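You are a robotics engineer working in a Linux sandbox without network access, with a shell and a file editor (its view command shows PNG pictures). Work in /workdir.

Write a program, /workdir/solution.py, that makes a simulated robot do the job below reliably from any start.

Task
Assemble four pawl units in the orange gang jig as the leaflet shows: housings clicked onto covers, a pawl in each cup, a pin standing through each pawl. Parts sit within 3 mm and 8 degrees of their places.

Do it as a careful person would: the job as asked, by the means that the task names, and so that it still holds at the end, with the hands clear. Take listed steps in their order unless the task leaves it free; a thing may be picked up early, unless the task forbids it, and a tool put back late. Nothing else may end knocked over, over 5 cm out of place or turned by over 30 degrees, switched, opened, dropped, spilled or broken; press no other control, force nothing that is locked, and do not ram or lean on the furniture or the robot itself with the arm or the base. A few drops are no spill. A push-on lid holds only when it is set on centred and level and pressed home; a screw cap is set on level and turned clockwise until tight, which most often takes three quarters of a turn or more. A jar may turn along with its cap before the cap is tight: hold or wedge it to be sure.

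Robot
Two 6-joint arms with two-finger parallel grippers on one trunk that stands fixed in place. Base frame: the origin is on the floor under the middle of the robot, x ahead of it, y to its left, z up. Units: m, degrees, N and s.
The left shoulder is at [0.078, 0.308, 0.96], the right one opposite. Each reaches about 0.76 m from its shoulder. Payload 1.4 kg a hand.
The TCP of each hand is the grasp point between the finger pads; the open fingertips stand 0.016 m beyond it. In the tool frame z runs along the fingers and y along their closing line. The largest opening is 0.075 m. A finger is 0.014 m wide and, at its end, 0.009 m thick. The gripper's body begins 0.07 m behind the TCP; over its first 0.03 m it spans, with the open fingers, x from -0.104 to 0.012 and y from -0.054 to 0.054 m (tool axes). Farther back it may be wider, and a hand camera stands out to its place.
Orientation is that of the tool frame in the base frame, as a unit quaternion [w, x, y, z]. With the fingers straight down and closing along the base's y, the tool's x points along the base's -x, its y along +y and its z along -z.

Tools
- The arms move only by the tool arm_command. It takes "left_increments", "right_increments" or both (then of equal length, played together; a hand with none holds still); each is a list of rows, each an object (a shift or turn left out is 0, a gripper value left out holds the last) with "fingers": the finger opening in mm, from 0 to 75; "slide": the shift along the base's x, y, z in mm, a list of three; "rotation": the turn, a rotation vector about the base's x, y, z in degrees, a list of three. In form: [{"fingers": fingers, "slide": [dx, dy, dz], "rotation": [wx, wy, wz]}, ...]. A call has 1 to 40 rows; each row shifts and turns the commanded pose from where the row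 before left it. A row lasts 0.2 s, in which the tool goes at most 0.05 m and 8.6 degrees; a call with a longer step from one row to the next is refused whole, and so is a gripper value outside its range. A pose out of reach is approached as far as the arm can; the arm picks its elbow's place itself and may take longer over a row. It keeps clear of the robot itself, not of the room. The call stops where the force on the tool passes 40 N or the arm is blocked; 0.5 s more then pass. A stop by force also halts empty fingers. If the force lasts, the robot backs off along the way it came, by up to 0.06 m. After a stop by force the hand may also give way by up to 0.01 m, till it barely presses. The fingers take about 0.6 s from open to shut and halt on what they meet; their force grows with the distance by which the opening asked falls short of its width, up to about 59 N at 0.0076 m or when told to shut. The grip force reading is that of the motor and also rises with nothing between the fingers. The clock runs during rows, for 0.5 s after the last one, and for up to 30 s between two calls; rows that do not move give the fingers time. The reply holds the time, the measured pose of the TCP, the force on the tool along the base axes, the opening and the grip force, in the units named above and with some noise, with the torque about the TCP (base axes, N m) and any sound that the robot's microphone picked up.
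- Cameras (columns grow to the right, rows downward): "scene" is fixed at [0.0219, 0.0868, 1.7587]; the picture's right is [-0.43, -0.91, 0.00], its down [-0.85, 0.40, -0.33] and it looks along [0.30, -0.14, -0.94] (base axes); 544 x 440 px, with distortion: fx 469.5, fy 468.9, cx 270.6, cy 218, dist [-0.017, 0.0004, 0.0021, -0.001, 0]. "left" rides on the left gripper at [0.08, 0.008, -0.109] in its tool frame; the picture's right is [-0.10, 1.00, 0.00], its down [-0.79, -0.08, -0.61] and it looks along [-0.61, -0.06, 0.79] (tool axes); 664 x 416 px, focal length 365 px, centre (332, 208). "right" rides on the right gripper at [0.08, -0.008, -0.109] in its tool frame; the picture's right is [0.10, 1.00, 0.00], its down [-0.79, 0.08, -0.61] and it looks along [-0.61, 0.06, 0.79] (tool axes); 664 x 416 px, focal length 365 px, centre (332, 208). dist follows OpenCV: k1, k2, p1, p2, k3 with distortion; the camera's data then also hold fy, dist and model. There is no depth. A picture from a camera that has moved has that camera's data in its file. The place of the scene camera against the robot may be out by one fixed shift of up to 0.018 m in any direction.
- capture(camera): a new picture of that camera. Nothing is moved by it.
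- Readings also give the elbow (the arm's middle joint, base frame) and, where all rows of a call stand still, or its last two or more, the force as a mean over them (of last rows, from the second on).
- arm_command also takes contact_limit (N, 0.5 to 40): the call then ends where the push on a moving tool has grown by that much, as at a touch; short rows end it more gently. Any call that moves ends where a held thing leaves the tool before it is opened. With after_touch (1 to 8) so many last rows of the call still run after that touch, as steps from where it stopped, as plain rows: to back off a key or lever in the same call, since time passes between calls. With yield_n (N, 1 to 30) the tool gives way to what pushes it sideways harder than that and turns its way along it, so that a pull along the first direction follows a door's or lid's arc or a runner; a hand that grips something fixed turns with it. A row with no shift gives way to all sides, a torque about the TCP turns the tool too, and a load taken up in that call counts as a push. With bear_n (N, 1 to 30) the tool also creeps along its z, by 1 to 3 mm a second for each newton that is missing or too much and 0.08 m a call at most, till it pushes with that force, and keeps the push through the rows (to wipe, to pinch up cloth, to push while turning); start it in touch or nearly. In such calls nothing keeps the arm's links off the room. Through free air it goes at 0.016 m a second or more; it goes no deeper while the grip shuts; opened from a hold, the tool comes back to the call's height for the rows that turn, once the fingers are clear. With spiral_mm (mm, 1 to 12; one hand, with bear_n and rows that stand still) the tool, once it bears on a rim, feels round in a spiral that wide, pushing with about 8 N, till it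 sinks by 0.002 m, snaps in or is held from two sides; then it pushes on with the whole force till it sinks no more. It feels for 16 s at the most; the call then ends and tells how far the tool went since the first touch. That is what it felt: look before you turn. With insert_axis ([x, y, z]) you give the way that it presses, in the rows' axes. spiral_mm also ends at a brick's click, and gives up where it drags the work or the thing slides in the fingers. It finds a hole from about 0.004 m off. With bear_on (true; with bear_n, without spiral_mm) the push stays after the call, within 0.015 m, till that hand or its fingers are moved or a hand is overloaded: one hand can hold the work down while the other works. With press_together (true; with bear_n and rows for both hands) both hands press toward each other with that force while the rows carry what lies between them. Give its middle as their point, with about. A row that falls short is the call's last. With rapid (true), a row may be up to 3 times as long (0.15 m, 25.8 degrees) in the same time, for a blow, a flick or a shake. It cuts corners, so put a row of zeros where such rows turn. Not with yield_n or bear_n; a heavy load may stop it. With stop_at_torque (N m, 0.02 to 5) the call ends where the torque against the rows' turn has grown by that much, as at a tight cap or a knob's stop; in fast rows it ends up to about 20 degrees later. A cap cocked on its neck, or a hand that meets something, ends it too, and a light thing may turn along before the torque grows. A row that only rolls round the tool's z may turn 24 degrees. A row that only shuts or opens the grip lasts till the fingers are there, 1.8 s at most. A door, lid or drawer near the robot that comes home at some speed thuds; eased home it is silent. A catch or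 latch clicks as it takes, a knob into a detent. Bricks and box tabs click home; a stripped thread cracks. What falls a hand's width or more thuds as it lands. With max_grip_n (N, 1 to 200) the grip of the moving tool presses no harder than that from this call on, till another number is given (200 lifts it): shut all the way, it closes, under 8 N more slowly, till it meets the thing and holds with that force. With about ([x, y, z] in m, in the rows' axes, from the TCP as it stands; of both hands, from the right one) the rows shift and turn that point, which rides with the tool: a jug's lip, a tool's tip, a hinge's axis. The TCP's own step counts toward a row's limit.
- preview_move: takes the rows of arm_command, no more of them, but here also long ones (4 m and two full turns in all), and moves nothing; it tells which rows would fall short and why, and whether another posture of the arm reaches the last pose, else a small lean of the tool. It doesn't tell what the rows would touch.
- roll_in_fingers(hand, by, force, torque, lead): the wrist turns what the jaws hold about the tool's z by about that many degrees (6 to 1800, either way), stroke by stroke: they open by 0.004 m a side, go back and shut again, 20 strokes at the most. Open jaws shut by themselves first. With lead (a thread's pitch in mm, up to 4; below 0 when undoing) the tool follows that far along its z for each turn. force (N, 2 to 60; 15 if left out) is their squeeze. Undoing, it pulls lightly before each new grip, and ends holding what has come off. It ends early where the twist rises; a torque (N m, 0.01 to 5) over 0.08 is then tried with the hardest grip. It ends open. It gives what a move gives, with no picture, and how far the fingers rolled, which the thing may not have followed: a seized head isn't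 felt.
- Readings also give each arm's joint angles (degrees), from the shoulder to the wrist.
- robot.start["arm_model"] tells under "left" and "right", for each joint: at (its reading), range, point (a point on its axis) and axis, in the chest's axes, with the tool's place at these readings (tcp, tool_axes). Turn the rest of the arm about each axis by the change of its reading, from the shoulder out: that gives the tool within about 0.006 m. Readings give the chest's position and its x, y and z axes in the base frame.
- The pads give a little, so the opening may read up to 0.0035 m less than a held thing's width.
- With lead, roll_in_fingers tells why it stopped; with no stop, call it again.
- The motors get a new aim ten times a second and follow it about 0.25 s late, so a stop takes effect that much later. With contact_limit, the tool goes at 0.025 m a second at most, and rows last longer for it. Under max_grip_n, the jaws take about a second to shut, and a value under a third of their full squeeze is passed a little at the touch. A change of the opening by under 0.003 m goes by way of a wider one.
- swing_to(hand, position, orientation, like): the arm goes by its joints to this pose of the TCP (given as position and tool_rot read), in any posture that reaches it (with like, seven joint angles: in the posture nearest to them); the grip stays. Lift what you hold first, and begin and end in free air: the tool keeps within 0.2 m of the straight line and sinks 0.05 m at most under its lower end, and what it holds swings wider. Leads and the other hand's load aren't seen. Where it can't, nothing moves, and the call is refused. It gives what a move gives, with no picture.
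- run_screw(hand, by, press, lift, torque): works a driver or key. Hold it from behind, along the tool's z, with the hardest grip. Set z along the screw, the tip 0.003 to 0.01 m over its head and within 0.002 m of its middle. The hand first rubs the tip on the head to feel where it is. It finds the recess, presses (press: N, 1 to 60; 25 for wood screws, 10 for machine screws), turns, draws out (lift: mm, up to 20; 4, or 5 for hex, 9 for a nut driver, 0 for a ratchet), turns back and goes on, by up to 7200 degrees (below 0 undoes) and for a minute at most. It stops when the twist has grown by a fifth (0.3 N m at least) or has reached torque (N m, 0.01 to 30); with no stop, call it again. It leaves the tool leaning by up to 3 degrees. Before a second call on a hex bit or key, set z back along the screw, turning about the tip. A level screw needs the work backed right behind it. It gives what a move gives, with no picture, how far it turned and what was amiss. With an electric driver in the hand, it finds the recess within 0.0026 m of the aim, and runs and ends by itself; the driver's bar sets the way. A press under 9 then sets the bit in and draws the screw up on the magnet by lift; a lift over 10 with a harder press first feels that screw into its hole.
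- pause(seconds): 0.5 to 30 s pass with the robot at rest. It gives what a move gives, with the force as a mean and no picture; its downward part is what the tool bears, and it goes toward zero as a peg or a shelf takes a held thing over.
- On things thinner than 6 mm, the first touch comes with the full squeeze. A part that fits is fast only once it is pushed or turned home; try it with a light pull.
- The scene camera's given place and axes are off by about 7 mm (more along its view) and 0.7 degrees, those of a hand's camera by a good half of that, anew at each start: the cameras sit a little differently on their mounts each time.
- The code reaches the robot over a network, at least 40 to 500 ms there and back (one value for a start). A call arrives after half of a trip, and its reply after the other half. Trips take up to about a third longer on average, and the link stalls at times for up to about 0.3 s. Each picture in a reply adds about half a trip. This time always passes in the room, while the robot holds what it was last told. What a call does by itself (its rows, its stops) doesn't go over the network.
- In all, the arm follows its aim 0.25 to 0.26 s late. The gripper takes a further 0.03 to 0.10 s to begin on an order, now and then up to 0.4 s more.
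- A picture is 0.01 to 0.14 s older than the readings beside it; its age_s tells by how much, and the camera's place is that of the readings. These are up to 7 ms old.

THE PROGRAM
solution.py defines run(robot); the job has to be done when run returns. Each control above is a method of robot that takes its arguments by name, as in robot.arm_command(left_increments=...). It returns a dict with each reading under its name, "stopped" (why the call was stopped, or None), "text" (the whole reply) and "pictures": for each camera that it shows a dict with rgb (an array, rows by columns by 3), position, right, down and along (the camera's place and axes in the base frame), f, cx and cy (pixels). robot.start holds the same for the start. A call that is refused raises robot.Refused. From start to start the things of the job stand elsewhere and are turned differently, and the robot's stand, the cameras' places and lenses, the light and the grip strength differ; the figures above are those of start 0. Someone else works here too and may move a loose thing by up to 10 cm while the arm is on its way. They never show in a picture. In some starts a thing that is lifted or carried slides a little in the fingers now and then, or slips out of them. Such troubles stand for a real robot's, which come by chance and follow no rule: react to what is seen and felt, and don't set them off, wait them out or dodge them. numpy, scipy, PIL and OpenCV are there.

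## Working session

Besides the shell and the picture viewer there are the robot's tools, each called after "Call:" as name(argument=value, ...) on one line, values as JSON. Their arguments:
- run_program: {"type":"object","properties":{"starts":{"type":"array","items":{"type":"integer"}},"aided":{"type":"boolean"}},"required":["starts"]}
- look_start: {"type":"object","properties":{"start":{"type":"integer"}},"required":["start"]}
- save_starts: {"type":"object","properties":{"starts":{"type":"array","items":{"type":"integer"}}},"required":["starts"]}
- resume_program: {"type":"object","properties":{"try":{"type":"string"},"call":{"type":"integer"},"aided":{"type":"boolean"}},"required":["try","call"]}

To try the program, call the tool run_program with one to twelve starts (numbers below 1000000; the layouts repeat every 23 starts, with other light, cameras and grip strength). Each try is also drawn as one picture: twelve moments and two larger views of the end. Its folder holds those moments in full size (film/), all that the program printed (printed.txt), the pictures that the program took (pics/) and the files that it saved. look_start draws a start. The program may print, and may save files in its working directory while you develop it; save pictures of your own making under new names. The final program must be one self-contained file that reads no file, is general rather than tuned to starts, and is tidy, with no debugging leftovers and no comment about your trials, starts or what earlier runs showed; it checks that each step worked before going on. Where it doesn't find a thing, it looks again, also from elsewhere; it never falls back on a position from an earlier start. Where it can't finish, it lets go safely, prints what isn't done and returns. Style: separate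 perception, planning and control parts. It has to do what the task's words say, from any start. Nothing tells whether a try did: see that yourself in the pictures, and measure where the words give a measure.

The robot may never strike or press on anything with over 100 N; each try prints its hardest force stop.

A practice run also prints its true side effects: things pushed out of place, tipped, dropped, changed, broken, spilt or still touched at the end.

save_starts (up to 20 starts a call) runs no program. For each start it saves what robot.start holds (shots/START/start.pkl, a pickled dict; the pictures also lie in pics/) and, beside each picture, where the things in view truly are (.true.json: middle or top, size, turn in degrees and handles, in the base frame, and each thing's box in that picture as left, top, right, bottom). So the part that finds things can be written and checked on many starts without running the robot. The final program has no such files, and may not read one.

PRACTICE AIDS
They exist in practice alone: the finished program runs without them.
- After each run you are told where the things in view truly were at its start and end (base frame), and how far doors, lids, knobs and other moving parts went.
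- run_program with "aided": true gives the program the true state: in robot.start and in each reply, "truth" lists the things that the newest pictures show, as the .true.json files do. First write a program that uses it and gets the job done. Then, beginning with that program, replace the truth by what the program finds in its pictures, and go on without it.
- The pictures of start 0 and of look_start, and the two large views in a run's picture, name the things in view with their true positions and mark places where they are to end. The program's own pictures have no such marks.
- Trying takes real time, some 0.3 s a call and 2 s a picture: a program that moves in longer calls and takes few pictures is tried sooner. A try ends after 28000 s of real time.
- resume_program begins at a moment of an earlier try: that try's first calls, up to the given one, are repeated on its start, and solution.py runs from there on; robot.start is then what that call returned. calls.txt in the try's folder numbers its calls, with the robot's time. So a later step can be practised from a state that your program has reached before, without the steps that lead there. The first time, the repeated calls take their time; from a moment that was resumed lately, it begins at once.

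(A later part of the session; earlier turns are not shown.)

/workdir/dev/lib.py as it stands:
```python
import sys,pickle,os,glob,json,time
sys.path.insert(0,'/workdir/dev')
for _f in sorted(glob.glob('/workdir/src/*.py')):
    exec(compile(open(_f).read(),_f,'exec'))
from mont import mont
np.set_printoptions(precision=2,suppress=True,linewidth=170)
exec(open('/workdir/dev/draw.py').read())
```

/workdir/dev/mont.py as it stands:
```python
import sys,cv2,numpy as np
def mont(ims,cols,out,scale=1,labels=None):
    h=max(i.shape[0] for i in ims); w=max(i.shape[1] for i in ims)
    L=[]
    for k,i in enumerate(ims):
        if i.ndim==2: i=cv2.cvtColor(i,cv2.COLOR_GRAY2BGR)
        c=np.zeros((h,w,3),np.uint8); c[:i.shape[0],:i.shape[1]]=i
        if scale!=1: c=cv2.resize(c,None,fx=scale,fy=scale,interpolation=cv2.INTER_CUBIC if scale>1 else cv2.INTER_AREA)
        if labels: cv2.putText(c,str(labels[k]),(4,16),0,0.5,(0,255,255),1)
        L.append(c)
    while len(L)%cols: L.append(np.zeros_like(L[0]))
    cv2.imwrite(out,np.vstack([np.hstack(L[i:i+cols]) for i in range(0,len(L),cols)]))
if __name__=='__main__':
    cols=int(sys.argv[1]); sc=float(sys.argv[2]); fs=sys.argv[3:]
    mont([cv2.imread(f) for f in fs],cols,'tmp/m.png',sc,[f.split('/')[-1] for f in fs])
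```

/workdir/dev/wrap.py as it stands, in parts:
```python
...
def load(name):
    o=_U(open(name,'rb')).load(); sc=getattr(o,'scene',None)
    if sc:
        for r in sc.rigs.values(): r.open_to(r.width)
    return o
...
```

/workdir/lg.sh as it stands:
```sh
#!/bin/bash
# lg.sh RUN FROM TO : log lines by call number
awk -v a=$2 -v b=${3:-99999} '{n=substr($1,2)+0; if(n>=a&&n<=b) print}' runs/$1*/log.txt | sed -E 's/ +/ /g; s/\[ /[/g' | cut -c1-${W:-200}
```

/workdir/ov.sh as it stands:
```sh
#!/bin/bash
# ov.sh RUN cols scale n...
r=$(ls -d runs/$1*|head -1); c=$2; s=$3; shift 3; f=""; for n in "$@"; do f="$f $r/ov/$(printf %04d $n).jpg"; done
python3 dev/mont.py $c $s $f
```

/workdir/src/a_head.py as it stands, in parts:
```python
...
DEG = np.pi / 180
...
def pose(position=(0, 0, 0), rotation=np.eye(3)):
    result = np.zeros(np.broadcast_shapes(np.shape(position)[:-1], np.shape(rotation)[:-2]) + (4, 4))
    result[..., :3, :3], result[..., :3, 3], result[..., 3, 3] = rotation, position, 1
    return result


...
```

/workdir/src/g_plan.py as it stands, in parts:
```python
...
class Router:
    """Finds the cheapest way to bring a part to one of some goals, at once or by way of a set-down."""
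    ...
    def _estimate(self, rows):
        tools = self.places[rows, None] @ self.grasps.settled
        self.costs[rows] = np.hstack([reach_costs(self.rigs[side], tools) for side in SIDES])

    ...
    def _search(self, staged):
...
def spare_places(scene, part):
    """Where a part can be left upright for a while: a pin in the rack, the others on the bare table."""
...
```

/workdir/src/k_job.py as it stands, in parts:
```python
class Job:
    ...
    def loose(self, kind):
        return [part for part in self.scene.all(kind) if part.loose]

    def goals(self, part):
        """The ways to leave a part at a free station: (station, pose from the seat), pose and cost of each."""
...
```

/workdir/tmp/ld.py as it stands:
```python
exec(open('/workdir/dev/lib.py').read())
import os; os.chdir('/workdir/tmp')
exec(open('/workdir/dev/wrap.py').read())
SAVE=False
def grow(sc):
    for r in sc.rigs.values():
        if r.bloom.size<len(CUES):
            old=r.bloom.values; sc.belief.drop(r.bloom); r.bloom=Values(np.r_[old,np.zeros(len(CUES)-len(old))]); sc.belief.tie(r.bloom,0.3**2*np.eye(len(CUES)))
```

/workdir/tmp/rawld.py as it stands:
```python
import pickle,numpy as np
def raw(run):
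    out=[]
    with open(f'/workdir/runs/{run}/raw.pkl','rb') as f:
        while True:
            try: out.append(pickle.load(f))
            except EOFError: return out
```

```bash
cd /workdir && ls runs/028_start64/*.pkl | tr '\n' ' '; W=200 ./lg.sh 028_start64 989 1056 | grep -v "adopt" | uniq | head -80; W=250 ./lg.sh 028_start64 1178 1213 | head -40
```

```text
runs/028_start64/ck1055.pkl runs/028_start64/ck1100.pkl runs/028_start64/ck1134.pkl runs/028_start64/ck1167.pkl runs/028_start64/ck29.pkl runs/028_start64/ck293.pkl runs/028_start64/ck340.pkl runs/028_start64/ck413.pkl runs/028_start64/ck452.pkl runs/028_start64/ck502.pkl runs/028_start64/ck522.pkl runs/028_start64/ck55.pkl runs/028_start64/ck569.pkl runs/028_start64/ck605.pkl runs/028_start64/ck610.pkl runs/028_start64/ck664.pkl runs/028_start64/ck749.pkl runs/028_start64/ck796.pkl runs/028_start64/ck882.pkl runs/028_start64/ck989.pkl runs/028_start64/state.pkl [989 1958s] look right 0.7s shift [0.4 0.1] han0.85/750 jig0.70/948 rac0.96/282 hou0.84/123 hou0.86/858 hou0.79/1160 hou0.82/713 paw0.83/68 paw0.73/111
[989 1958s] EXAMINED pin 2 [0.4 -0.3 -0.4] yaw -1.3 tilt 1.9 [0.88 59.29] [0 0 0 0]
[989 1958s] GRIP pawl [300.3 90.7 46.6] yaw 8.0 tilt 0.3 left True w 8 tip [0. 0. 6.8] roll 0 goal [300.3 90.7 47.6] yaw 1.7 tilt 0.3 lean 0 0
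[990 1975s] move r [270. -315.7 240. ] by 426.7 err [1.36 0.37 1.5 ] rot [0.16 0.3 -0.27] F [1.2, 0.8, 0.0] w 74.9
[991 1979s] move l [300.2 90.7 102.7] by 385.5 err [-0.38 -1.85 -0.77] rot [-0.36 0.46 -0.26] F [-0.6, 0.9, 0.6] w 74.8
[992 1984s] fingers 15.6 15.9 jitter [0.9 -0.9 0.8]
[993 1984s] look left 0.9s shift [1.41 0.28] han0.79/725 jig0.78/1120 rac0.97/45 hou0.79/798 hou0.49/21 hou0.83/1038 hou0.80/528 paw0.79/45 paw0.77/66 paw0.85/89 pin0.75/17 pin0.59/23
[994 1988s] move l [300.2 90.7 82.7] by 19.6 err [0.51 -0.7 0.51] rot [0.07 -0.07 -0.02] F [0.4, 1.0, 1.5] w 15.9
[995 1988s] look left 0.8s shift [0.87 0.2 ] han0.75/712 jig0.77/1198 hou0.80/789 hou0.78/1013 hou0.78/465 paw0.79/46 paw0.65/57 paw0.87/95 pin0.69/22 pin0.59/23
[996 1991s] move l [300.2 90.6 73.7] by 9.3 err [-0.1 -0.36 2.72] rot [-0.21 -0.08 -0.08] F [-0.6, 0.8, 2.6] w 15.9
[997 1991s] look left 0.5s shift [0.12 0.22] han0.68/699 jig0.79/1227 hou0.78/648 hou0.54/937 hou0.75/378 paw0.77/45 paw0.61/33 paw0.57/77 pin0.68/23 pin0.70/26
[1020 2018s] creep False n 23 from [-0.4 -0.4 5.6] to [-2.8 -2.7 0.7]
[1021 2018s] look left 1.6s shift [1.18 0.1 ] han0.66/688 jig0.78/1232 hou0.80/429 hou0.25/829 hou0.71/300 paw0.75/45 paw0.88/20 paw0.24/67 pin0.81/9 pin0.22/22
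[1022 2022s] fingers 0 4.0 jitter [-2.7 -1.7 3.8]
[1023 2024s] fingers 15.6 16.0 jitter [-0.6 -0.8 0.2]
[1024 2026s] TEXT None | left joints allow a turn about the tool's z of: [210.0, -30.0] / heard: thud / stops so far: 1, the hardest at 40 N
[1024 2026s] move l [300.2 90.6 82.6] by 10.0 err [0.5 -0.29 -1.56] rot [-0.13 -0.14 0.02] F [-0.1, 0.3, -0.7] w 16.0
[1025 2026s] look left 1.4s shift [1.68 0.33] han0.73/703 jig0.75/1198 hou0.82/762 hou0.43/1025 hou0.80/447 paw0.74/48 paw0.66/51 paw0.53/91 pin0.70/23 pin0.22/29
[1026 2030s] move l [300.4 92.7 74.6] by 5.7 err [0.7 -2.4 2.72] rot [-0.22 0.03 0.39] F [0.0, -0.2, 2.2] w 15.9
[1027 2030s] look left 1.0s shift [0.54 0.14] han0.71/696 jig0.76/1222 hou0.81/639 hou0.44/952 hou0.78/423 paw0.77/46 paw0.65/48 paw0.58/76 pin0.70/22 pin0.15/31
[1034 2039s] creep False n 7 from [0.8 -2. 5.9] to [0.1 -3. 5.5]
[1035 2039s] look left 1.0s shift [1.11 0.12] han0.70/698 jig0.79/1223 hou0.82/594 hou0.43/940 hou0.83/411 paw0.71/46 paw0.68/40 paw0.60/77 pin0.84/18 pin0.17/32
[1036 2043s] fingers 0 3.8 jitter [-0. -0.2 0.8]
[1037 2044s] fingers 15.6 15.7 jitter [-0.4 -0.1 0.3]
[1038 2046s] move l [300.5 92.8 83.5] by 6.0 err [0.4 0.53 0.52] rot [-0.18 -0.04 0.02] F [0.4, 0.5, -0.4] w 15.6
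[1039 2046s] look left 0.6s shift [1.38 0.25] han0.76/725 jig0.75/1180 hou0.80/753 hou0.44/1084 hou0.78/501 paw0.80/48 paw0.70/69 paw0.88/94 pin0.82/20 pin0.66/22
[1040 2050s] move l [301.2 90.8 74.2] by 9.9 err [-0.14 0.26 -0.54] rot [0.01 0.38 -0.08] F [-1.0, 0.4, -0.4] w 15.6
[1041 2050s] look left 0.7s shift [0.97 0.24] han0.68/684 jig0.79/1220 hou0.76/351 hou0.42/902 hou0.80/513 paw0.92/24 paw0.73/68 paw0.81/69 pin0.81/30
[1044 2055s] creep True n 3 from [0. 1.1 1.9] to [-0.4 -0.3 0.5]
[1045 2055s] look left 0.6s shift [0.36 0.11] han0.67/684 jig0.77/1228 hou0.78/336 hou0.39/862 hou0.79/510 paw0.87/22 paw0.70/69 paw0.70/66 pin0.54/28
[1046 2058s] fingers 0 6.5 jitter [-0.1 -0. 0.1]
[1047 2058s] look left 1.8s shift [1.45 0.23] paw0.75/45 jig0.81/1129 hou0.79/378 hou0.45/867 hou0.75/507 paw0.80/36 paw0.67/66
[1047 2058s] GRIPPED w 6.5 [0.3 -0.1 -0.5 0. 0.7 0.1]
[1048 2062s] move l [300.9 90.7 71.5] by 0.0 err [0.34 0.41 -0.08] rot [-0.03 0.02 -0.17] F [0.0, -0.3, -0.2] w 6.5
[1049 2064s] fingers 13.6 13.5 jitter [-0.6 0.5 0. ]
[1050 2066s] move l [300. 90.6 104.2] by 32.0 err [-0.18 0.66 -1.39] rot [0.06 0.01 0.16] F [0.3, 0.0, -0.5] w 13.5
[1051 2066s] look left 1.0s shift [1.31 0.17] han0.82/717 jig0.77/1141 rac0.86/90 hou0.79/765 hou0.85/18 hou0.84/1095 hou0.79/519 paw0.75/48 paw0.73/64 pin0.84/15
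[1052 2071s] move l [307.5 94.6 115. ] by 14.5 err [-1.87 -0.63 0.11] rot [-0.22 0.17 0.09] F [0.2, -1.8, -0.3] w 13.5
[1053 2073s] move l [307.4 94.6 106.8] by 8.6 err [0.59 0.45 -0.23] rot [0.02 -0.08 -0.03] F [0.3, 0.1, 0.5] w 13.5
[1054 2074s] fingers 75 75.1 jitter [0. 0.3 -0.1]
[1055 2074s] look left 0.7s shift [1.39 0.2 ] han0.83/674 jig0.66/1129 rac0.86/108 str0.89/258 hou0.83/336 hou0.70/549 hou0.79/1191 hou0.80/633 paw0.60/54 pin0.99/12
[1055 2074s] EXAMINED pawl 2 [0.3 -0.4 -0.5] yaw -1.7 tilt 0.9 [0.87 171.62] [0 0 0 0]
[1055 2074s] GRIP pin [537.1 -156.6 6.4] yaw 1.2 tilt 0.5 right False w 5 tip [0.3 -0.5 19.5] roll 0 goal [534.2 -24.6 7.1] yaw 30.0 tilt 0.0 lean 8 8
[1056 2082s] move l [270. 450. 240.] by 380.6 err [-3.08 -0.14 2.19] rot [0.52 0.26 0.24] F [0.7, -0.5, -1.4] w 75.1
[1178 2258s] look right 0.2s shift [0.94 0.19] pin0.67/19 rac0.89/492
[1178 2258s] GRIPPED w 3.8 [0.3 0.1 0.1 1.4 -1.8 0.3]
[1179 2261s] move r [532.8 -27.8 75.6] by 32.1 err [-0.49 -0.3 -0.42] rot [-0.01 0.04 -0.3 ] F [3.6, 0.7, -0.2] w 3.8
[1180 2261s] look right 0.2s shift [1.23 0.1 ] pin0.53/43 rac0.89/546
[1180 2261s] PICKED pin w 3.8 inhand [0.1 0.2 0. 2.3 -0.5 0.2]
[1183 2282s] move r [532.7 -23.8 57.7] by 19.1 err [21.92 -79.49 8.18] rot [7.19 -5.3 106.76] F [1.6, -0.6, -0.9] w 3.8
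[1184 2282s] look right 0.2s shift [1.59 0.38] pin0.25/43 rac0.77/752
[1196 2296s] creep False n 12 from [19.1 -71.5 11. ] to [20.4 -70.9 0.7]
[1197 2296s] look right 0.3s shift [0.9 0.14] pin0.53/47 rac0.77/792
[1207 2308s] creep False n 10 from [21.7 -70.5 14.2] to [21.9 -70.8 -0.2]
[1208 2308s] look right 0.2s shift [1.5 0.33] pin0.55/41 rac0.76/847
[1208 2308s] DOWN [71.4 21.5 0.1] yaw 106.7 tilt 8.4 inhand [-3.4 1.6 37.1] w 3.8
[1209 2311s] TEXT None | right hand out of reach, approached as far as the arm can: row 3 (row 3: the arm can't take that pose from this posture; short by 0.005 m and 6.0 degrees) / right joints allow a turn about the tool's z of: [0.0, 0.0] / stops 
[1209 2311s] move r [554.8 -102.3 63. ] by 19.1 err [7.15 -11.98 -11.41] rot [0.69 -1.81 16.98] F [-2.2, -0.6, 0.3] w 3.8
[1210 2311s] look right 0.1s shift [1.57 0.52] pin0.59/27 rac0.04/921
[1211 2313s] TEXT None | right hand out of reach, approached as far as the arm can: row 1 (row 1: the arm can't take that pose from this posture; short by 0.008 m and 7.0 degrees) / right joints allow a turn about the tool's z of: [20.0, 0.0] / stops
[1211 2313s] move r [522.3 -128.6 90. ] by 56.3 err [35.69 13.54 -45.69] rot [-0.1 0.57 0.37] F [-0.7, 0.1, 1.1] w 3.8
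[1212 2314s] TEXT None | right hand out of reach, approached as far as the arm can: row 1 (row 1: the arm can't take that pose from this posture; short by 0.027 m and 0.0 degrees) / right joints allow a turn about the tool's z of: [20.0, 0.0] / stops
[1213 2315s] TEXT None | right hand out of reach, approached as far as the arm can: row 1 (row 1: the arm can't take that pose from this posture; short by 0.005 m and 5.0 degrees) / right joints allow a turn about the tool's z of: [20.0, 0.0] / stops
[1213 2315s] jig [376.4 126.3 26. ] z0 0.68 yaw 1.2 tilt 0.4 
[1213 2315s] rack [535.6 -90.5 7.4] z0 -1.0 yaw 1.2 tilt 0.4 
[1213 2315s] strip [526.8 349.7 9.6] z0 -0.37 yaw 1.2 tilt 0.2 
[1213 2315s] leaflet [716. 160.1 133.5] z0 0.0 yaw 6.0 tilt 0.0 
[1213 2315s] pin [-0.8 -15.2 146.1] z0 157.34 yaw -21.2 tilt 154.4 right
[1213 2315s] cover [437.3 78.3 33.6] z0 18.36 yaw 1.8 tilt 5.7 
[1213 2315s] cover [330.4 175.4 33.3] z0 18.24 yaw 0.5 tilt 2.3 
[1213 2315s] cover [332.9 74.8 35.8] z0 20.12 yaw 2.0 tilt 6.7 
[1213 2315s] cover [436.6 178. 34.3] z0 19.63 yaw 1.6 tilt 2.8 
[1213 2315s] housing [432.4 77.6 54. ] z0 36.84 yaw -1.8 tilt 0.4 
[1213 2315s] housing [430.3 177.2 54.3] z0 37.1 yaw -0.1 tilt 0.4 
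[1213 2315s] housing [328. 74.9 55.3] z0 38.1 yaw 0.5 tilt 0.4 
[1213 2315s] housing [326.2 175.3 55.1] z0 37.97 yaw 1.1 tilt 0.4 
[1213 2315s] pawl [406.9 95.4 50.6] z0 45.79 yaw -2.0 tilt 0.6 
[1213 2315s] pawl [299.3 192.4 51.4] z0 46.66 yaw 2.7 tilt 2.0 
[1213 2315s] pawl [404. 194.9 50.7] z0 45.91 yaw -1.1 tilt 1.8 
[1213 2315s] pin [405.2 95.5 52.8] z0 40.26 yaw -2.2 tilt 0.5 
[1213 2315s] pin [300.6 90.7 53.8] z0 41.3 yaw 1.1 tilt 3.6 
[1213 2315s] pawl [302.2 91.1 51.8] z0 47.06 yaw -0.8 tilt 1.0 
```

```bash
cd /workdir && sed -n '1181,1185p' runs/028_start64/calls.txt | cut -c1-400; ./ov.sh 028_start64 2 0.7 997 1021 1027 1045
```

```text
1181 2271.2 s arm_command
1182 2280.1 s arm_command
1183 2281.6 s arm_command
1184 2282.1 s capture
1185 2283.6 s arm_command
```

View /workdir/tmp/m.png

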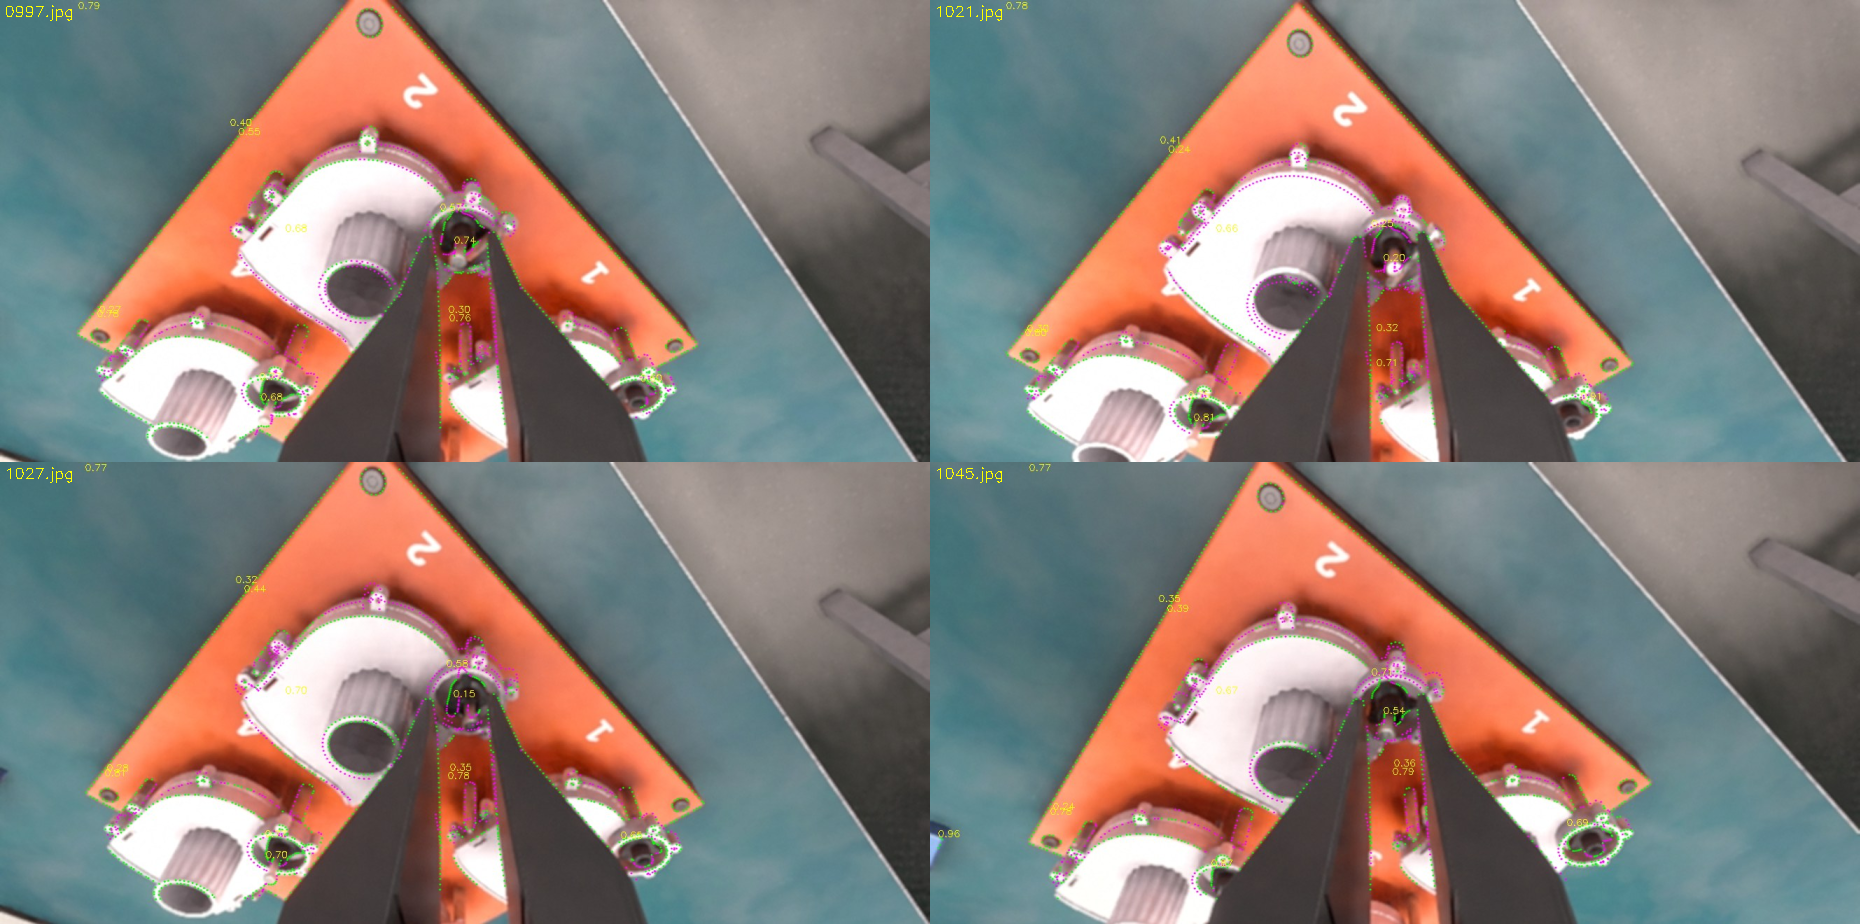

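```bash
cd /workdir && cat > tmp/t7.py <<'E'
exec(open('/workdir/tmp/ld.py').read())
J=load('/workdir/runs/028_start64/ck1167.pkl'); sc=J.scene
for p in J.loose('pin'):
    print(p.pose[:3,3])
    _,places,costs=J.goals(p)
    st=spare_places(sc,p)
    R=Router(sc,p,p.pose,places,costs,st,J.shunned)
    print(R._search(False)); 
    n=R.count
    print('pick',R.costs[0,:n].min(),R.costs[0,n:].min(),'place',R.costs[R.goals,:n].min(),R.costs[R.goals,n:].min())
    R._estimate(R.stages); print(R._search(True))
    print(places[0][:3,3])
print(J.units)
J=load('/workdir/runs/028_start64/state.pkl'); sc=J.scene
r=sc.rigs['right']; print(r.joints/DEG, r.chain.limits/DEG)
E
python3 tmp/t7.py
```

```text
[535.36 -24.81   7.39]
(np.float64(inf), [(0, np.int64(1), np.int64(0))])
pick inf 2.880183139156373 place 0.00018969414929452877 inf
(np.float64(71.44726994366927), [(0, np.int64(94), np.int64(160))])
[402.47 194.29  41.1 ]
[{'cover': <__main__.Body object at 0x7fd60f9ad6a0>, 'housing': <__main__.Body object at 0x7fd60fe837a0>, 'pawl': <__main__.Body object at 0x7fd60feef7d0>, 'pin': <__main__.Body object at 0x7fd60fef7540>}, {'cover': <__main__.Body object at 0x7fd60fe833e0>, 'housing': <__main__.Body object at 0x7fd60f9752b0>, 'pawl': <__main__.Body object at 0x7fd60fef73e0>}, {'cover': <__main__.Body object at 0x7fd60feaf150>, 'housing': <__main__.Body object at 0x7fd60f974130>, 'pin': <__main__.Body object at 0x7fd60f9e9270>, 'pawl': <__main__.Body object at 0x7fd60f9e9310>}, {'cover': <__main__.Body object at 0x7fd60feaf050>, 'housing': <__main__.Body object at 0x7fd60fede8f0>, 'pawl': <__main__.Body object at 0x7fd60feef890>}]
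[nan nan nan nan nan nan] [[-148.  -88.    2.  -88.    2. -118.]
 [ 173.  118.  175.   88.  178.  118.]]
```

```bash
cd /workdir && for r in 028_start48 028_start56 028_start64 028_start70 028_start66 028_start50; do echo == $r; W=150 ./lg.sh $r 0 | awk '/GRIP pin/{p=1} p' | grep "GRIP \|DOWN\|EXAMINED\|TROUBLE" | uniq | sed -E 's/tip .* goal/goal/' | head -70; done
```

```text
== 028_start48
[265 602s] GRIP pin [489.6 -176.6 7.2] yaw 1.2 tilt 0.3 right True w 5 goal [358.9 -57.9 40.6] yaw 31.2 tilt 0.2 lean 0 0
[305 668s] DOWN [-0.7 0.3 6.7] yaw 0.5 tilt 4.2 inhand [1.6 -0.1 34.9] w 3.4
[321 681s] DOWN [-0. -0.4 0.5] yaw 0.1 tilt 0.6 inhand [1.4 -0.1 35. ] w 3.4
[356 709s] DOWN [-0.4 -0.5 6.9] yaw 0.9 tilt 0.9 inhand [1.5 -0.2 34.8] w 3.4
[374 724s] DOWN [-0.1 0. 6.8] yaw 0.6 tilt 1.4 inhand [1.7 -0.1 34.8] w 3.4
[408 753s] DOWN [0.8 -1. 6.9] yaw 1.4 tilt 1.0 inhand [1.7 -0.2 34.6] w 3.4
[446 784s] DOWN [0.2 -0.2 2.3] yaw 1.0 tilt 5.0 inhand [-0.4 -0.2 34.4] w 3.4
[454 801s] EXAMINED pin 1 [-0.4 0. 0.1] yaw -0.7 tilt 1.1 [0.68 40.99] [0 0 0 0]
[454 801s] GRIP pin [490.2 -220.7 7. ] yaw 1.2 tilt 0.1 right True w 5 goal [358.9 -58.1 40.4] yaw 16.1 tilt 0.1 lean 0 0
[504 866s] DOWN [0.6 -0.1 -0.6] yaw 0.2 tilt 1.3 inhand [0.6 0.6 37.6] w 3.8
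[535 891s] DOWN [1. -0.5 0.2] yaw 0.4 tilt 0.7 inhand [1.6 0.5 37.9] w 3.8
[543 908s] EXAMINED pin 0 [-0. 0. 0.2] yaw -0.4 tilt 0.6 [0.7 49.15] [0 0 0 0]
== 028_start56
[795 1274s] GRIP pin [543.7 -145.3 6.9] yaw -1.2 tilt 0.3 right True w 5 goal [314.3 -19.4 41.6] yaw -16.0 tilt 0.4 lean 0 0
[833 1348s] DOWN [-0.3 0.1 0. ] yaw 0.0 tilt 0.7 inhand [-1. 0.3 38.7] w 3.1
[856 1371s] DOWN [0.2 -0.3 -0.7] yaw 0.3 tilt 0.4 inhand [-1. 0.3 38.7] w 3.6
[864 1392s] EXAMINED pin 0 [0.2 -0.2 -0.2] yaw -1.0 tilt 0.9 [0.73 53.74] [0 0 0 0]
[864 1392s] GRIP pin [543. -189. 6.7] yaw -1.2 tilt 0.6 right True w 5 goal [316.8 80.5 41.6] yaw 43.6 tilt 0.3 lean 1 0
[898 1460s] DOWN [-0.6 0.5 0.2] yaw 0.1 tilt 1.8 inhand [0.4 -0.4 37.6] w 3.8
[924 1485s] DOWN [0.1 0.3 -0.5] yaw 0.1 tilt 2.0 inhand [0.5 -0.4 37.6] w 3.8
[933 1510s] EXAMINED pin 2 [-0.2 0.2 5. ] yaw -0.2 tilt 2.1 [0.71 68.98] [0 1 0 0]
[933 1510s] TROUBLE a pin does not sit well
[933 1510s] GRIP pin [313.7 -19.5 46.7] yaw -1.2 tilt 2.4 right True w 5 goal [316.8 80.5 41.6] yaw 28.6 tilt 0.3 lean 2 0
[969 1570s] TROUBLE the fingers did not get hold of a pin
[971 1574s] GRIP pin [313.8 -20.5 46.2] yaw -5.0 tilt 5.3 right True w 5 goal [316.8 80.5 41.6] yaw -46.4 tilt 0.4 lean 5 0
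[1032 1669s] DOWN [-1.8 -1.6 1.1] yaw -1.8 tilt 3.9 inhand [4. 1.2 36.5] w 3.7
[1043 1680s] DOWN [-2.8 -2.1 11.8] yaw -1.7 tilt 5.6 inhand [4. 1.2 36.5] w 3.7
[1070 1710s] DOWN [0.3 -1.6 6.8] yaw 0.1 tilt 2.1 inhand [5.1 1.1 36.9] w 3.7
[1089 1731s] DOWN [-0.1 0.6 -0.8] yaw 0.3 tilt 0.4 inhand [4.6 1.1 37.5] w 3.7
[1118 1758s] DOWN [1.1 -0.6 1.8] yaw 0.3 tilt 0.7 inhand [4.7 1. 37.4] w 3.7
[1126 1780s] EXAMINED pin 2 [0.5 -0.1 -0. ] yaw -0.5 tilt 1.8 [0.78 47.53] [0 0 0 0]
[1126 1780s] GRIP pin [542. -233.1 6.6] yaw -1.1 tilt 0.5 right True w 5 goal [316.7 80.5 41.6] yaw 88.6 tilt 0.4 lean 0 0
[1215 1886s] DOWN [-1. -1.3 -1.6] yaw 1.8 tilt 0.2 inhand [1.1 1.5 37.6] w 3.7
[1249 1918s] DOWN [-0.5 -0. 0.5] yaw 3.3 tilt 0.4 inhand [1.3 1.6 37.2] w 3.7
[1257 1937s] EXAMINED pin 3 [0.2 0.1 0.5] yaw -0.2 tilt 0.1 [0.72 47.47] [0 0 0 0]
[1257 1937s] GRIP pin [540.7 -277.2 6.6] yaw -1.2 tilt 0.5 right True w 5 goal [420.1 77.8 40.9] yaw 58.9 tilt 0.4 lean 7 8
[1301 2000s] DOWN [-0.8 -0.2 -1.3] yaw 0.7 tilt 1.9 inhand [-3. -0. 36.8] w 3.8
[1317 2016s] DOWN [0.5 -0.4 0.2] yaw 0.6 tilt 1.9 inhand [-3. -0.1 36.7] w 3.8
[1325 2037s] EXAMINED pin 1 [0.3 -0.1 -0.3] yaw 0.2 tilt 0.3 [0.84 61.38] [0 0 0 0]
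== 028_start64
[664 1429s] GRIP pin [533.8 -25.6 7.1] yaw 1.1 tilt 0.8 right True w 5 goal [299.4 91. 41.8] yaw 106.5 tilt 0.3 lean 16 16
[716 1515s] DOWN [0.4 0.5 -0.1] yaw 0.2 tilt 0.2 inhand [7.5 1. 36.2] w 4.0
[729 1531s] DOWN [0.4 0.8 5.2] yaw 0.9 tilt 0.5 inhand [7.4 0.8 36.2] w 4.0
[741 1546s] DOWN [-1.1 0.1 0.6] yaw 1.4 tilt 0.5 inhand [7.4 0.8 36.2] w 4.0
[749 1568s] EXAMINED pin 0 [0.1 0.1 -0.7] yaw 0.1 tilt 0.2 [0.89 63.92] [0 0 0 0]
[749 1568s] GRIP pin [534.6 -69.3 6.9] yaw 1.1 tilt 0.4 right True w 5 goal [299.6 91.1 41.6] yaw -13.5 tilt 0.3 lean 0 0
[793 1639s] TROUBLE the fingers did not get hold of a pin
[794 1641s] TROUBLE a pose is out of reach
[795 1642s] TROUBLE a pose is out of reach
[796 1644s] TROUBLE a pose is out of reach
[796 1644s] GRIP pin [535.9 -69.2 7.7] yaw 2.3 tilt 1.3 right True w 5 goal [299.9 91.4 41.6] yaw 121.5 tilt 0.3 lean 15 16
[860 1736s] DOWN [2.2 0.8 -5.5] yaw 0.5 tilt 0.7 inhand [10.4 1. 36. ] w 3.5
[870 1749s] DOWN [1.6 1.4 0.7] yaw 0.6 tilt 0.6 inhand [12.6 0.9 37.2] w 3.5
[882 1782s] TROUBLE the pin is not seen where it was left
[886 1801s] GRIP pin [536.1 -112.6 6.5] yaw 1.2 tilt 1.0 right True w 5 goal [299.5 90.7 41.8] yaw 1.5 tilt 0.4 lean 1 0
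[958 1908s] DOWN [0. -0.1 0. ] yaw 0.9 tilt 7.7 inhand [1.7 -0.9 36.4] w 3.8
[981 1936s] DOWN [0.1 -0.6 1.2] yaw 1.7 tilt 5.0 inhand [0.6 -0.7 36.4] w 3.8
[989 1958s] EXAMINED pin 2 [0.4 -0.3 -0.4] yaw -1.3 tilt 1.9 [0.88 59.29] [0 0 0 0]
[989 1958s] GRIP pawl [300.3 90.7 46.6] yaw 8.0 tilt 0.3 left True w 8 goal [300.3 90.7 47.6] yaw 1.7 tilt 0.3 lean 0 0
[1055 2074s] EXAMINED pawl 2 [0.3 -0.4 -0.5] yaw -1.7 tilt 0.9 [0.87 171.62] [0 0 0 0]
[1055 2074s] GRIP pin [537.1 -156.6 6.4] yaw 1.2 tilt 0.5 right False w 5 goal [534.2 -24.6 7.1] yaw 30.0 tilt 0.0 lean 8 8
[1097 2141s] DOWN [0.3 -0.5 0.2] yaw -0.0 tilt 0.5 inhand [-1.9 0.3 36.7] w 3.6
[1100 2146s] GRIP pin [534.6 -25. 7.3] yaw 30.0 tilt 0.6 right False w 5 goal [534.2 -24.6 7.1] yaw 30.0 tilt 0.0 lean 8 8
[1131 2185s] DOWN [0.4 0. 0.7] yaw -0.2 tilt 1.8 inhand [-3.6 -1.3 36.6] w 3.6
[1134 2190s] GRIP pin [534.9 -24.3 7.8] yaw 29.8 tilt 0.8 right False w 5 goal [534.3 -24.6 7.1] yaw 30.0 tilt 0.0 lean 9 8
[1164 2228s] DOWN [0.7 -0.7 0.4] yaw 0.0 tilt 0.7 inhand [-2.9 0.4 37.1] w 3.2
[1167 2233s] GRIP pin [535.4 -24.8 7.4] yaw 29.8 tilt 0.8 right False w 5 goal [534.3 -24.5 7.1] yaw -90.0 tilt 0.0 lean 9 8
[1208 2308s] DOWN [71.4 21.5 0.1] yaw 106.7 tilt 8.4 inhand [-3.4 1.6 37.1] w 3.8
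== 028_start70
[589 1197s] GRIP pin [587.5 -126.2 7.3] yaw 0.4 tilt 0.2 right True w 5 goal [353.5 36.5 40.9] yaw -13.9 tilt 0.1 lean 8 8
[713 1385s] TROUBLE the fingers did not get hold of a pin
[714 1386s] TROUBLE a pose is out of reach
[715 1388s] TROUBLE a pose is out of reach
[723 1408s] GRIP pin [588.6 -124.3 10.1] yaw 2.0 tilt 1.8 right True w 5 goal [354.2 37.4 40.9] yaw -13.8 tilt 0.1 lean 7 8
[783 1493s] DOWN [0.5 -0.6 -0.4] yaw 0.1 tilt 5.0 inhand [-1.8 -0.3 37.1] w 3.8
[831 1547s] DOWN [1.9 -1.4 3. ] yaw 0.7 tilt 3.4 inhand [-2.7 0. 36.8] w 3.8
[865 1587s] DOWN [-0.5 -0.2 8.7] yaw 1.9 tilt 4.3 inhand [-2.5 0.4 36.3] w 3.8
[902 1630s] DOWN [0.6 -1.1 3.2] yaw 1.7 tilt 4.6 inhand [-2.3 0.6 36.5] w 3.8
[952 1687s] DOWN [0.7 -0.6 3.7] yaw 1.7 tilt 3.8 inhand [-3.4 0.5 35.9] w 3.8
[979 1718s] DOWN [-0.3 -0. 3.8] yaw 1.6 tilt 3.0 inhand [-3.8 0.4 35.6] w 3.8
[998 1740s] DOWN [0.1 -0.5 3.2] yaw 1.4 tilt 3.3 inhand [-3. 0.5 36.2] w 3.8
[1021 1767s] DOWN [-0. 0.3 2.9] yaw 0.8 tilt 3.7 inhand [-2.2 0.3 36.7] w 3.8
[1056 1806s] DOWN [0.8 -0.8 6.1] yaw 1.0 tilt 3.8 inhand [-3.7 0.5 36.7] w 3.8
[1098 1854s] DOWN [1.3 -0.4 2.4] yaw 1.1 tilt 5.0 inhand [-2.2 0.3 37.2] w 3.8
[1106 1875s] EXAMINED pin 2 [-0. -0.4 0.2] yaw -0.4 tilt 0.8 [0.74 44.27] [0 0 0 0]
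[1106 1875s] TROUBLE a pawl cannot be turned in its cup
== 028_start66
[473 926s] GRIP pin [586.6 -147.5 7.5] yaw -1.4 tilt 0.3 right True w 5 goal [357.6 -20.8 40.8] yaw 13.5 tilt 0.2 lean 8 8
[542 995s] DOWN [-0.2 -0.7 -0.3] yaw 0.2 tilt 2.1 inhand [-3.3 -1.2 35.7] w 3.3
[557 1007s] DOWN [0.5 0.6 -0.2] yaw 0.3 tilt 2.5 inhand [-3.3 -1.2 35.8] w 3.3
[565 1025s] EXAMINED pin 0 [-0.2 -0.1 -0.2] yaw -0.7 tilt 1.3 [0.84 48.89] [0 0 0 0]
[565 1025s] GRIP pin [586.4 -190.4 7.5] yaw -1.3 tilt 0.4 right True w 5 goal [358.4 -20.2 40.9] yaw 28.6 tilt 0.2 lean 8 8
[578 1050s] TROUBLE a pin is not where it was
[579 1052s] TROUBLE a pose is out of reach
[580 1053s] TROUBLE a pose is out of reach
[581 1054s] TROUBLE a pose is out of reach
[586 1065s] GRIP pin [586.8 -189.9 7.5] yaw -1.3 tilt 1.2 right True w 5 goal [361.1 80. 40.8] yaw 28.8 tilt 0.1 lean 15 16
[644 1126s] DOWN [-0.8 -0. -1. ] yaw -0.5 tilt 2.4 inhand [7.7 0.5 35.5] w 4.0
[701 1171s] DOWN [0.5 -0.1 4.2] yaw -0.3 tilt 2.5 inhand [7.8 0.3 35.4] w 4.0
[710 1180s] DOWN [0.3 -0.1 9.4] yaw -0.4 tilt 2.6 inhand [8.1 0.3 35.4] w 4.0
[747 1212s] DOWN [-0.3 0.6 -0.3] yaw 0.0 tilt 4.0 inhand [6.3 0.3 36. ] w 4.0
[756 1219s] DOWN [-0.1 -0.8 -0.1] yaw -0.1 tilt 4.2 inhand [6.4 0.3 36. ] w 4.0
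[765 1241s] EXAMINED pin 2 [-0.1 0.1 -0.1] yaw -0.8 tilt 0.3 [0.88 44.81] [0 0 0 0]
[765 1241s] GRIP pin [585.7 -234.5 7.1] yaw -1.4 tilt 0.3 right True w 5 goal [361.1 79.9 40.9] yaw 13.8 tilt 0.1 lean 0 0
[820 1304s] DOWN [0.5 -0.6 0.4] yaw 0.4 tilt 1.7 inhand [-0.7 0.3 36. ] w 3.7
[845 1324s] DOWN [0.1 0.6 -0.4] yaw 0.4 tilt 1.7 inhand [-0.8 0.3 36. ] w 3.7
[853 1343s] EXAMINED pin 3 [-0.4 0.2 0.3] yaw -0.7 tilt 0.6 [0.93 54.7 ] [0 0 0 0]
== 028_start50
[380 701s] GRIP pin [545.7 -49.9 7.3] yaw -1.9 tilt 0.9 right True w 5 goal [317.5 77.6 41.1] yaw -76.0 tilt 0.2 lean 16 16
[425 761s] DOWN [-0.1 -1. 0.4] yaw 0.4 tilt 0.3 inhand [8.6 0.7 36.1] w 3.7
[454 785s] DOWN [-1.4 0.1 0.7] yaw 0.9 tilt 1.0 inhand [9.2 0.7 36. ] w 3.7
[462 802s] EXAMINED pin 0 [0.2 0. -0.5] yaw 0.0 tilt 0.7 [0.86 64.44] [0 0 0 0]
[462 802s] GRIP pawl [422.5 75.6 45.5] yaw -10.6 tilt 1.7 left True w 8 goal [422.5 75.6 46.5] yaw -2.5 tilt 1.7 lean 2 2
[484 848s] EXAMINED pawl 0 [0.4 0.1 -0.1] yaw -3.6 tilt 0.7 [0.93 197.35] [0 0 0 0]
[484 848s] GRIP pin [544.5 -93.4 7.1] yaw -1.8 tilt 0.3 right True w 5 goal [317.6 77.8 41.1] yaw -16.0 tilt 0.3 lean 0 0
[544 919s] DOWN [0.4 -0.9 -0.6] yaw 0.1 tilt 0.8 inhand [1.4 1.1 38.5] w 3.7
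[590 957s] DOWN [0.3 -0.5 -0.5] yaw -0.3 tilt 0.6 inhand [1.4 1.2 38.4] w 3.7
[598 973s] EXAMINED pin 2 [0.1 -0.1 0.2] yaw -0.8 tilt 0.5 [0.87 63.22] [0 0 0 0]
[598 973s] GRIP pin [543.2 -137. 6.8] yaw -1.8 tilt 0.5 right True w 5 goal [320.9 178.1 41.1] yaw 59.0 tilt 0.3 lean 8 8
[689 1061s] DOWN [1. 0.1 9.6] yaw 0.8 tilt 1.1 inhand [-1.7 0.2 36.5] w 3.8
[720 1085s] DOWN [0.4 -0.7 -0. ] yaw -1.0 tilt 4.9 inhand [0.6 -0.2 37.4] w 3.8
[723 1089s] GRIP pin [543.9 -137.9 7.3] yaw -1.4 tilt 4.2 right True w 5 goal [320.9 178.1 41.1] yaw -106.0 tilt 0.3 lean 5
[774 1154s] DOWN [-0.9 0.5 7.6] yaw -0.4 tilt 1.5 inhand [-2.4 0.7 36.7] w 3.7
[811 1185s] DOWN [1.1 0.4 -1.1] yaw -0.3 tilt 1.1 inhand [-1.7 0.6 36.7] w 3.7
[849 1216s] DOWN [0.4 0.5 -0.3] yaw -0.8 tilt 1.2 inhand [-1.8 0.6 36.7] w 3.7
[858 1241s] EXAMINED pin 3 [-0. 0. -0.7] yaw -0.6 tilt 0.7 [0.95 64.32] [0 0 0 0]
```

```bash
cd /workdir && ls runs/*/raw.pkl; cat dev/x8.py; cat tmp/t6.py; python3 - <<'E'
exec(open('/workdir/tmp/ld.py').read()); exec(open('/workdir/tmp/rawld.py').read())
R=raw('032_start70')
d=np.array([r['q']/DEG-np.delete(r['qa'],2) for r in R]); 
for i in range(0,len(R),40): print(i,R[i]['side'],(R[i]['q']/DEG).round(),d[i:i+40].mean(0),d[i:i+40].std(0))
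print(json.load(open('/workdir/shots/0/pics/000_left.json')))
s=pickle.load(open('/workdir/shots/0/start.pkl','rb')); print(s['arm_model']['left'])
E
```

```text
runs/030_start48/raw.pkl
runs/030_start70/raw.pkl
runs/031_start70/raw.pkl
runs/032_start70/raw.pkl
def run(robot):
    J=Job(Spy(robot)); L=J.lookout
    try:
        for side,P,tl in (('right',(580,-125,75),22),('right',(360,30,110),8)):
            arm=L.arms[side]; rig=arm.rig
            T=pose(P,hand_rotations(-14,tl))
            _N['tag']='go'; arm.move(pose((450,-150,160),hand_rotations(0,16)),False,42); arm.move(raised(T,10),False,42); arm.move(T,pace=7)
            _N['tag']='zero'
            for k in range(10): arm.command([{}])
            _N['tag']='long'
            for k in range(3): arm.command([{}]*15)
            for name,d,n in (('up',UP,16),('down',-UP,26),('in',-AHEAD,18),('out',AHEAD,18),('left',LEFT,12),('right',-LEFT,16)):
                _N['tag']=name
                for k in range(n): arm.shift(0.8*d)
                _N['tag']='zero'
                for k in range(4): arm.command([{}])
    except Exception: traceback.print_exc()
exec(open('/workdir/tmp/ld.py').read())
exec(open('/workdir/tmp/rawld.py').read())
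from scipy.optimize import minimize
J=load('/workdir/runs/028_start70/state.pkl'); ch=J.scene.rigs['right'].chain
D=raw('032_start70')
def fuse(part):
    qa=np.array([np.delete(d['qa'],2) for d in part])*DEG; q=np.array([d['q'] for d in part]); qa-=(qa-q).mean(0); out=[]
    for d,a in zip(part,qa):
        pts,ax=ch.screws(d['q']); p=d['read'][:3,3]; Jp=np.cross(ax,p-pts).T; Jr=ax.T
        A=np.r_[Jp/0.04,Jr/(0.035*DEG),np.eye(6)/(0.03*DEG)]; out.append(d['q']+np.linalg.lstsq(A,np.r_[np.zeros(6),(a-d['q'])/(0.03*DEG)],rcond=None)[0])
    return np.degrees(out)
rng=np.random.default_rng(0); N=rng.standard_normal(400); N=np.sort(np.r_[N,-N])
for part in (D[3:146],D[149:]):
    q=fuse(part); qc=np.degrees([d['qc'] for d in part]); m=np.array([d['tag'] not in('zero','long') for d in part])[1:]
    ns=[]
    for j in range(6):
        q0,q1,c=q[:-1,j][m],q[1:,j][m],qc[1:,j][m]
        def nll(x):
            t=c[:,None]+x[0]+abs(x[2])*N; pred=np.clip(q0[:,None],t-abs(x[1]),t+abs(x[1]))
            return -np.log(np.exp(-0.5*((pred-q1[:,None])/0.03)**2).mean(1)+1e-4).sum()
        r=minimize(nll,[np.mean(q1-c),0.3,0.15],method='Nelder-Mead'); b,f,s=r.x
        mv=np.abs(q1-q0)>0.07; n=np.where(mv,q1+np.sign(q1-q0)*abs(f)-c-b,np.nan); ns.append(n)
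        print(j+1,'bias %.2f fric %.2f sigma %.3f'%tuple(r.x),'moved',mv.sum())
    ns=np.array(ns)
    for a in range(6): print([round(float(np.corrcoef(ns[a][k],ns[b][k])[0,1]),2) if (k:=np.isfinite(ns[a]+ns[b])).sum()>8 else None for b in range(6)])
    F=np.array([d['F'] for d in part])[1:][m]
    for j in range(4):
        k=np.isfinite(ns[j]); print('corr n,F',j+1,[round(float(np.corrcoef(ns[j][k],F[k,a])[0,1]),2) for a in range(3)])
    print(np.c_[q[1:,1:4]-q[:-1,1:4],qc[1:,1:4]-q[1:,1:4],[d['F'] for d in part[1:]]][33:85].round(2)) if part[0] is D[149] else 0
0 right [21. 29. 85. 51. 96. 21.] [ 0.04  0.06 -0.11  0.08 -0.02  0.02] [0.03 0.08 0.17 0.15 0.05 0.06]
40 right [ 20.  64.  45.  54. 103.  32.] [ 0.02 -0.01 -0.    0.02  0.04  0.04] [0.03 0.09 0.18 0.15 0.06 0.05]
80 right [ 21.  61.  55.  47. 103.  33.] [ 0.04  0.02 -0.06  0.05  0.02  0.02] [0.03 0.08 0.15 0.12 0.04 0.04]
120 right [ 21.  66.  44.  53. 103.  33.] [ 0.04  0.06 -0.14  0.09  0.04  0.02] [0.03 0.07 0.13 0.09 0.05 0.06]
160 right [46. 44. 72. 60. 97. 60.] [ 0.05  0.04 -0.11  0.07  0.02  0.06] [0.03 0.06 0.1  0.1  0.06 0.05]
200 right [46. 44. 72. 59. 97. 60.] [ 0.03  0.01 -0.03  0.01  0.01  0.07] [0.04 0.06 0.08 0.08 0.03 0.05]
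240 right [47. 43. 76. 56. 97. 61.] [ 0.05  0.02 -0.07  0.04  0.04  0.04] [0.04 0.04 0.07 0.07 0.04 0.06]
280 right [46. 46. 72. 59. 97. 60.] [ 0.06 -0.01 -0.07  0.07  0.03  0.09] [0.02 0.06 0.13 0.15 0.03 0.07]
{'position': [0.2057, 0.4298, 1.0836], 'right': [0.0948, 0.9954, 0.0084], 'down': [0.7916, -0.0805, 0.6057], 'along': [0.6036, -0.0508, -0.7957], 'f': 364.9, 'cx': 332.0, 'cy': 208.0, 'age_s': 0.075}
{'at': [-24.28, 5.27, 0.0, 100.7, 74.08, 90.61, -24.2], 'range': [[-148.0, 173.0], [-88.0, 118.0], [0.0, 0.0], [2.0, 175.0], [-88.0, 88.0], [2.0, 178.0], [-118.0, 118.0]], 'point': [[0.06, 0.3, -0.0409], [0.0782, 0.3082, 0.0], [0.0782, 0.3082, 0.0], [0.1004, 0.3182, 0.2629], [0.3301, 0.4218, 0.2531], [0.366, 0.4381, 0.1791], [0.3298, 0.4222, 0.1438]], 'axis': [[0.0, 0.0, -1.0], [-0.4113, 0.9115, 0.0], [0.0, 0.0, 0.0], [-0.4113, 0.9115, 0.0], [-0.4113, 0.9115, 0.0], [0.9115, 0.4113, -0.001], [0.0053, -0.0093, 0.9999]], 'slides': [False, False, False, False, False, False, False], 'tcp': [0.2852, 0.4233, 0.0131], 'tool_axes': [[-1.0, -0.0015, 0.0053], [-0.0014, 1.0, 0.0093], [-0.0053, 0.0093, -0.9999]]}
```

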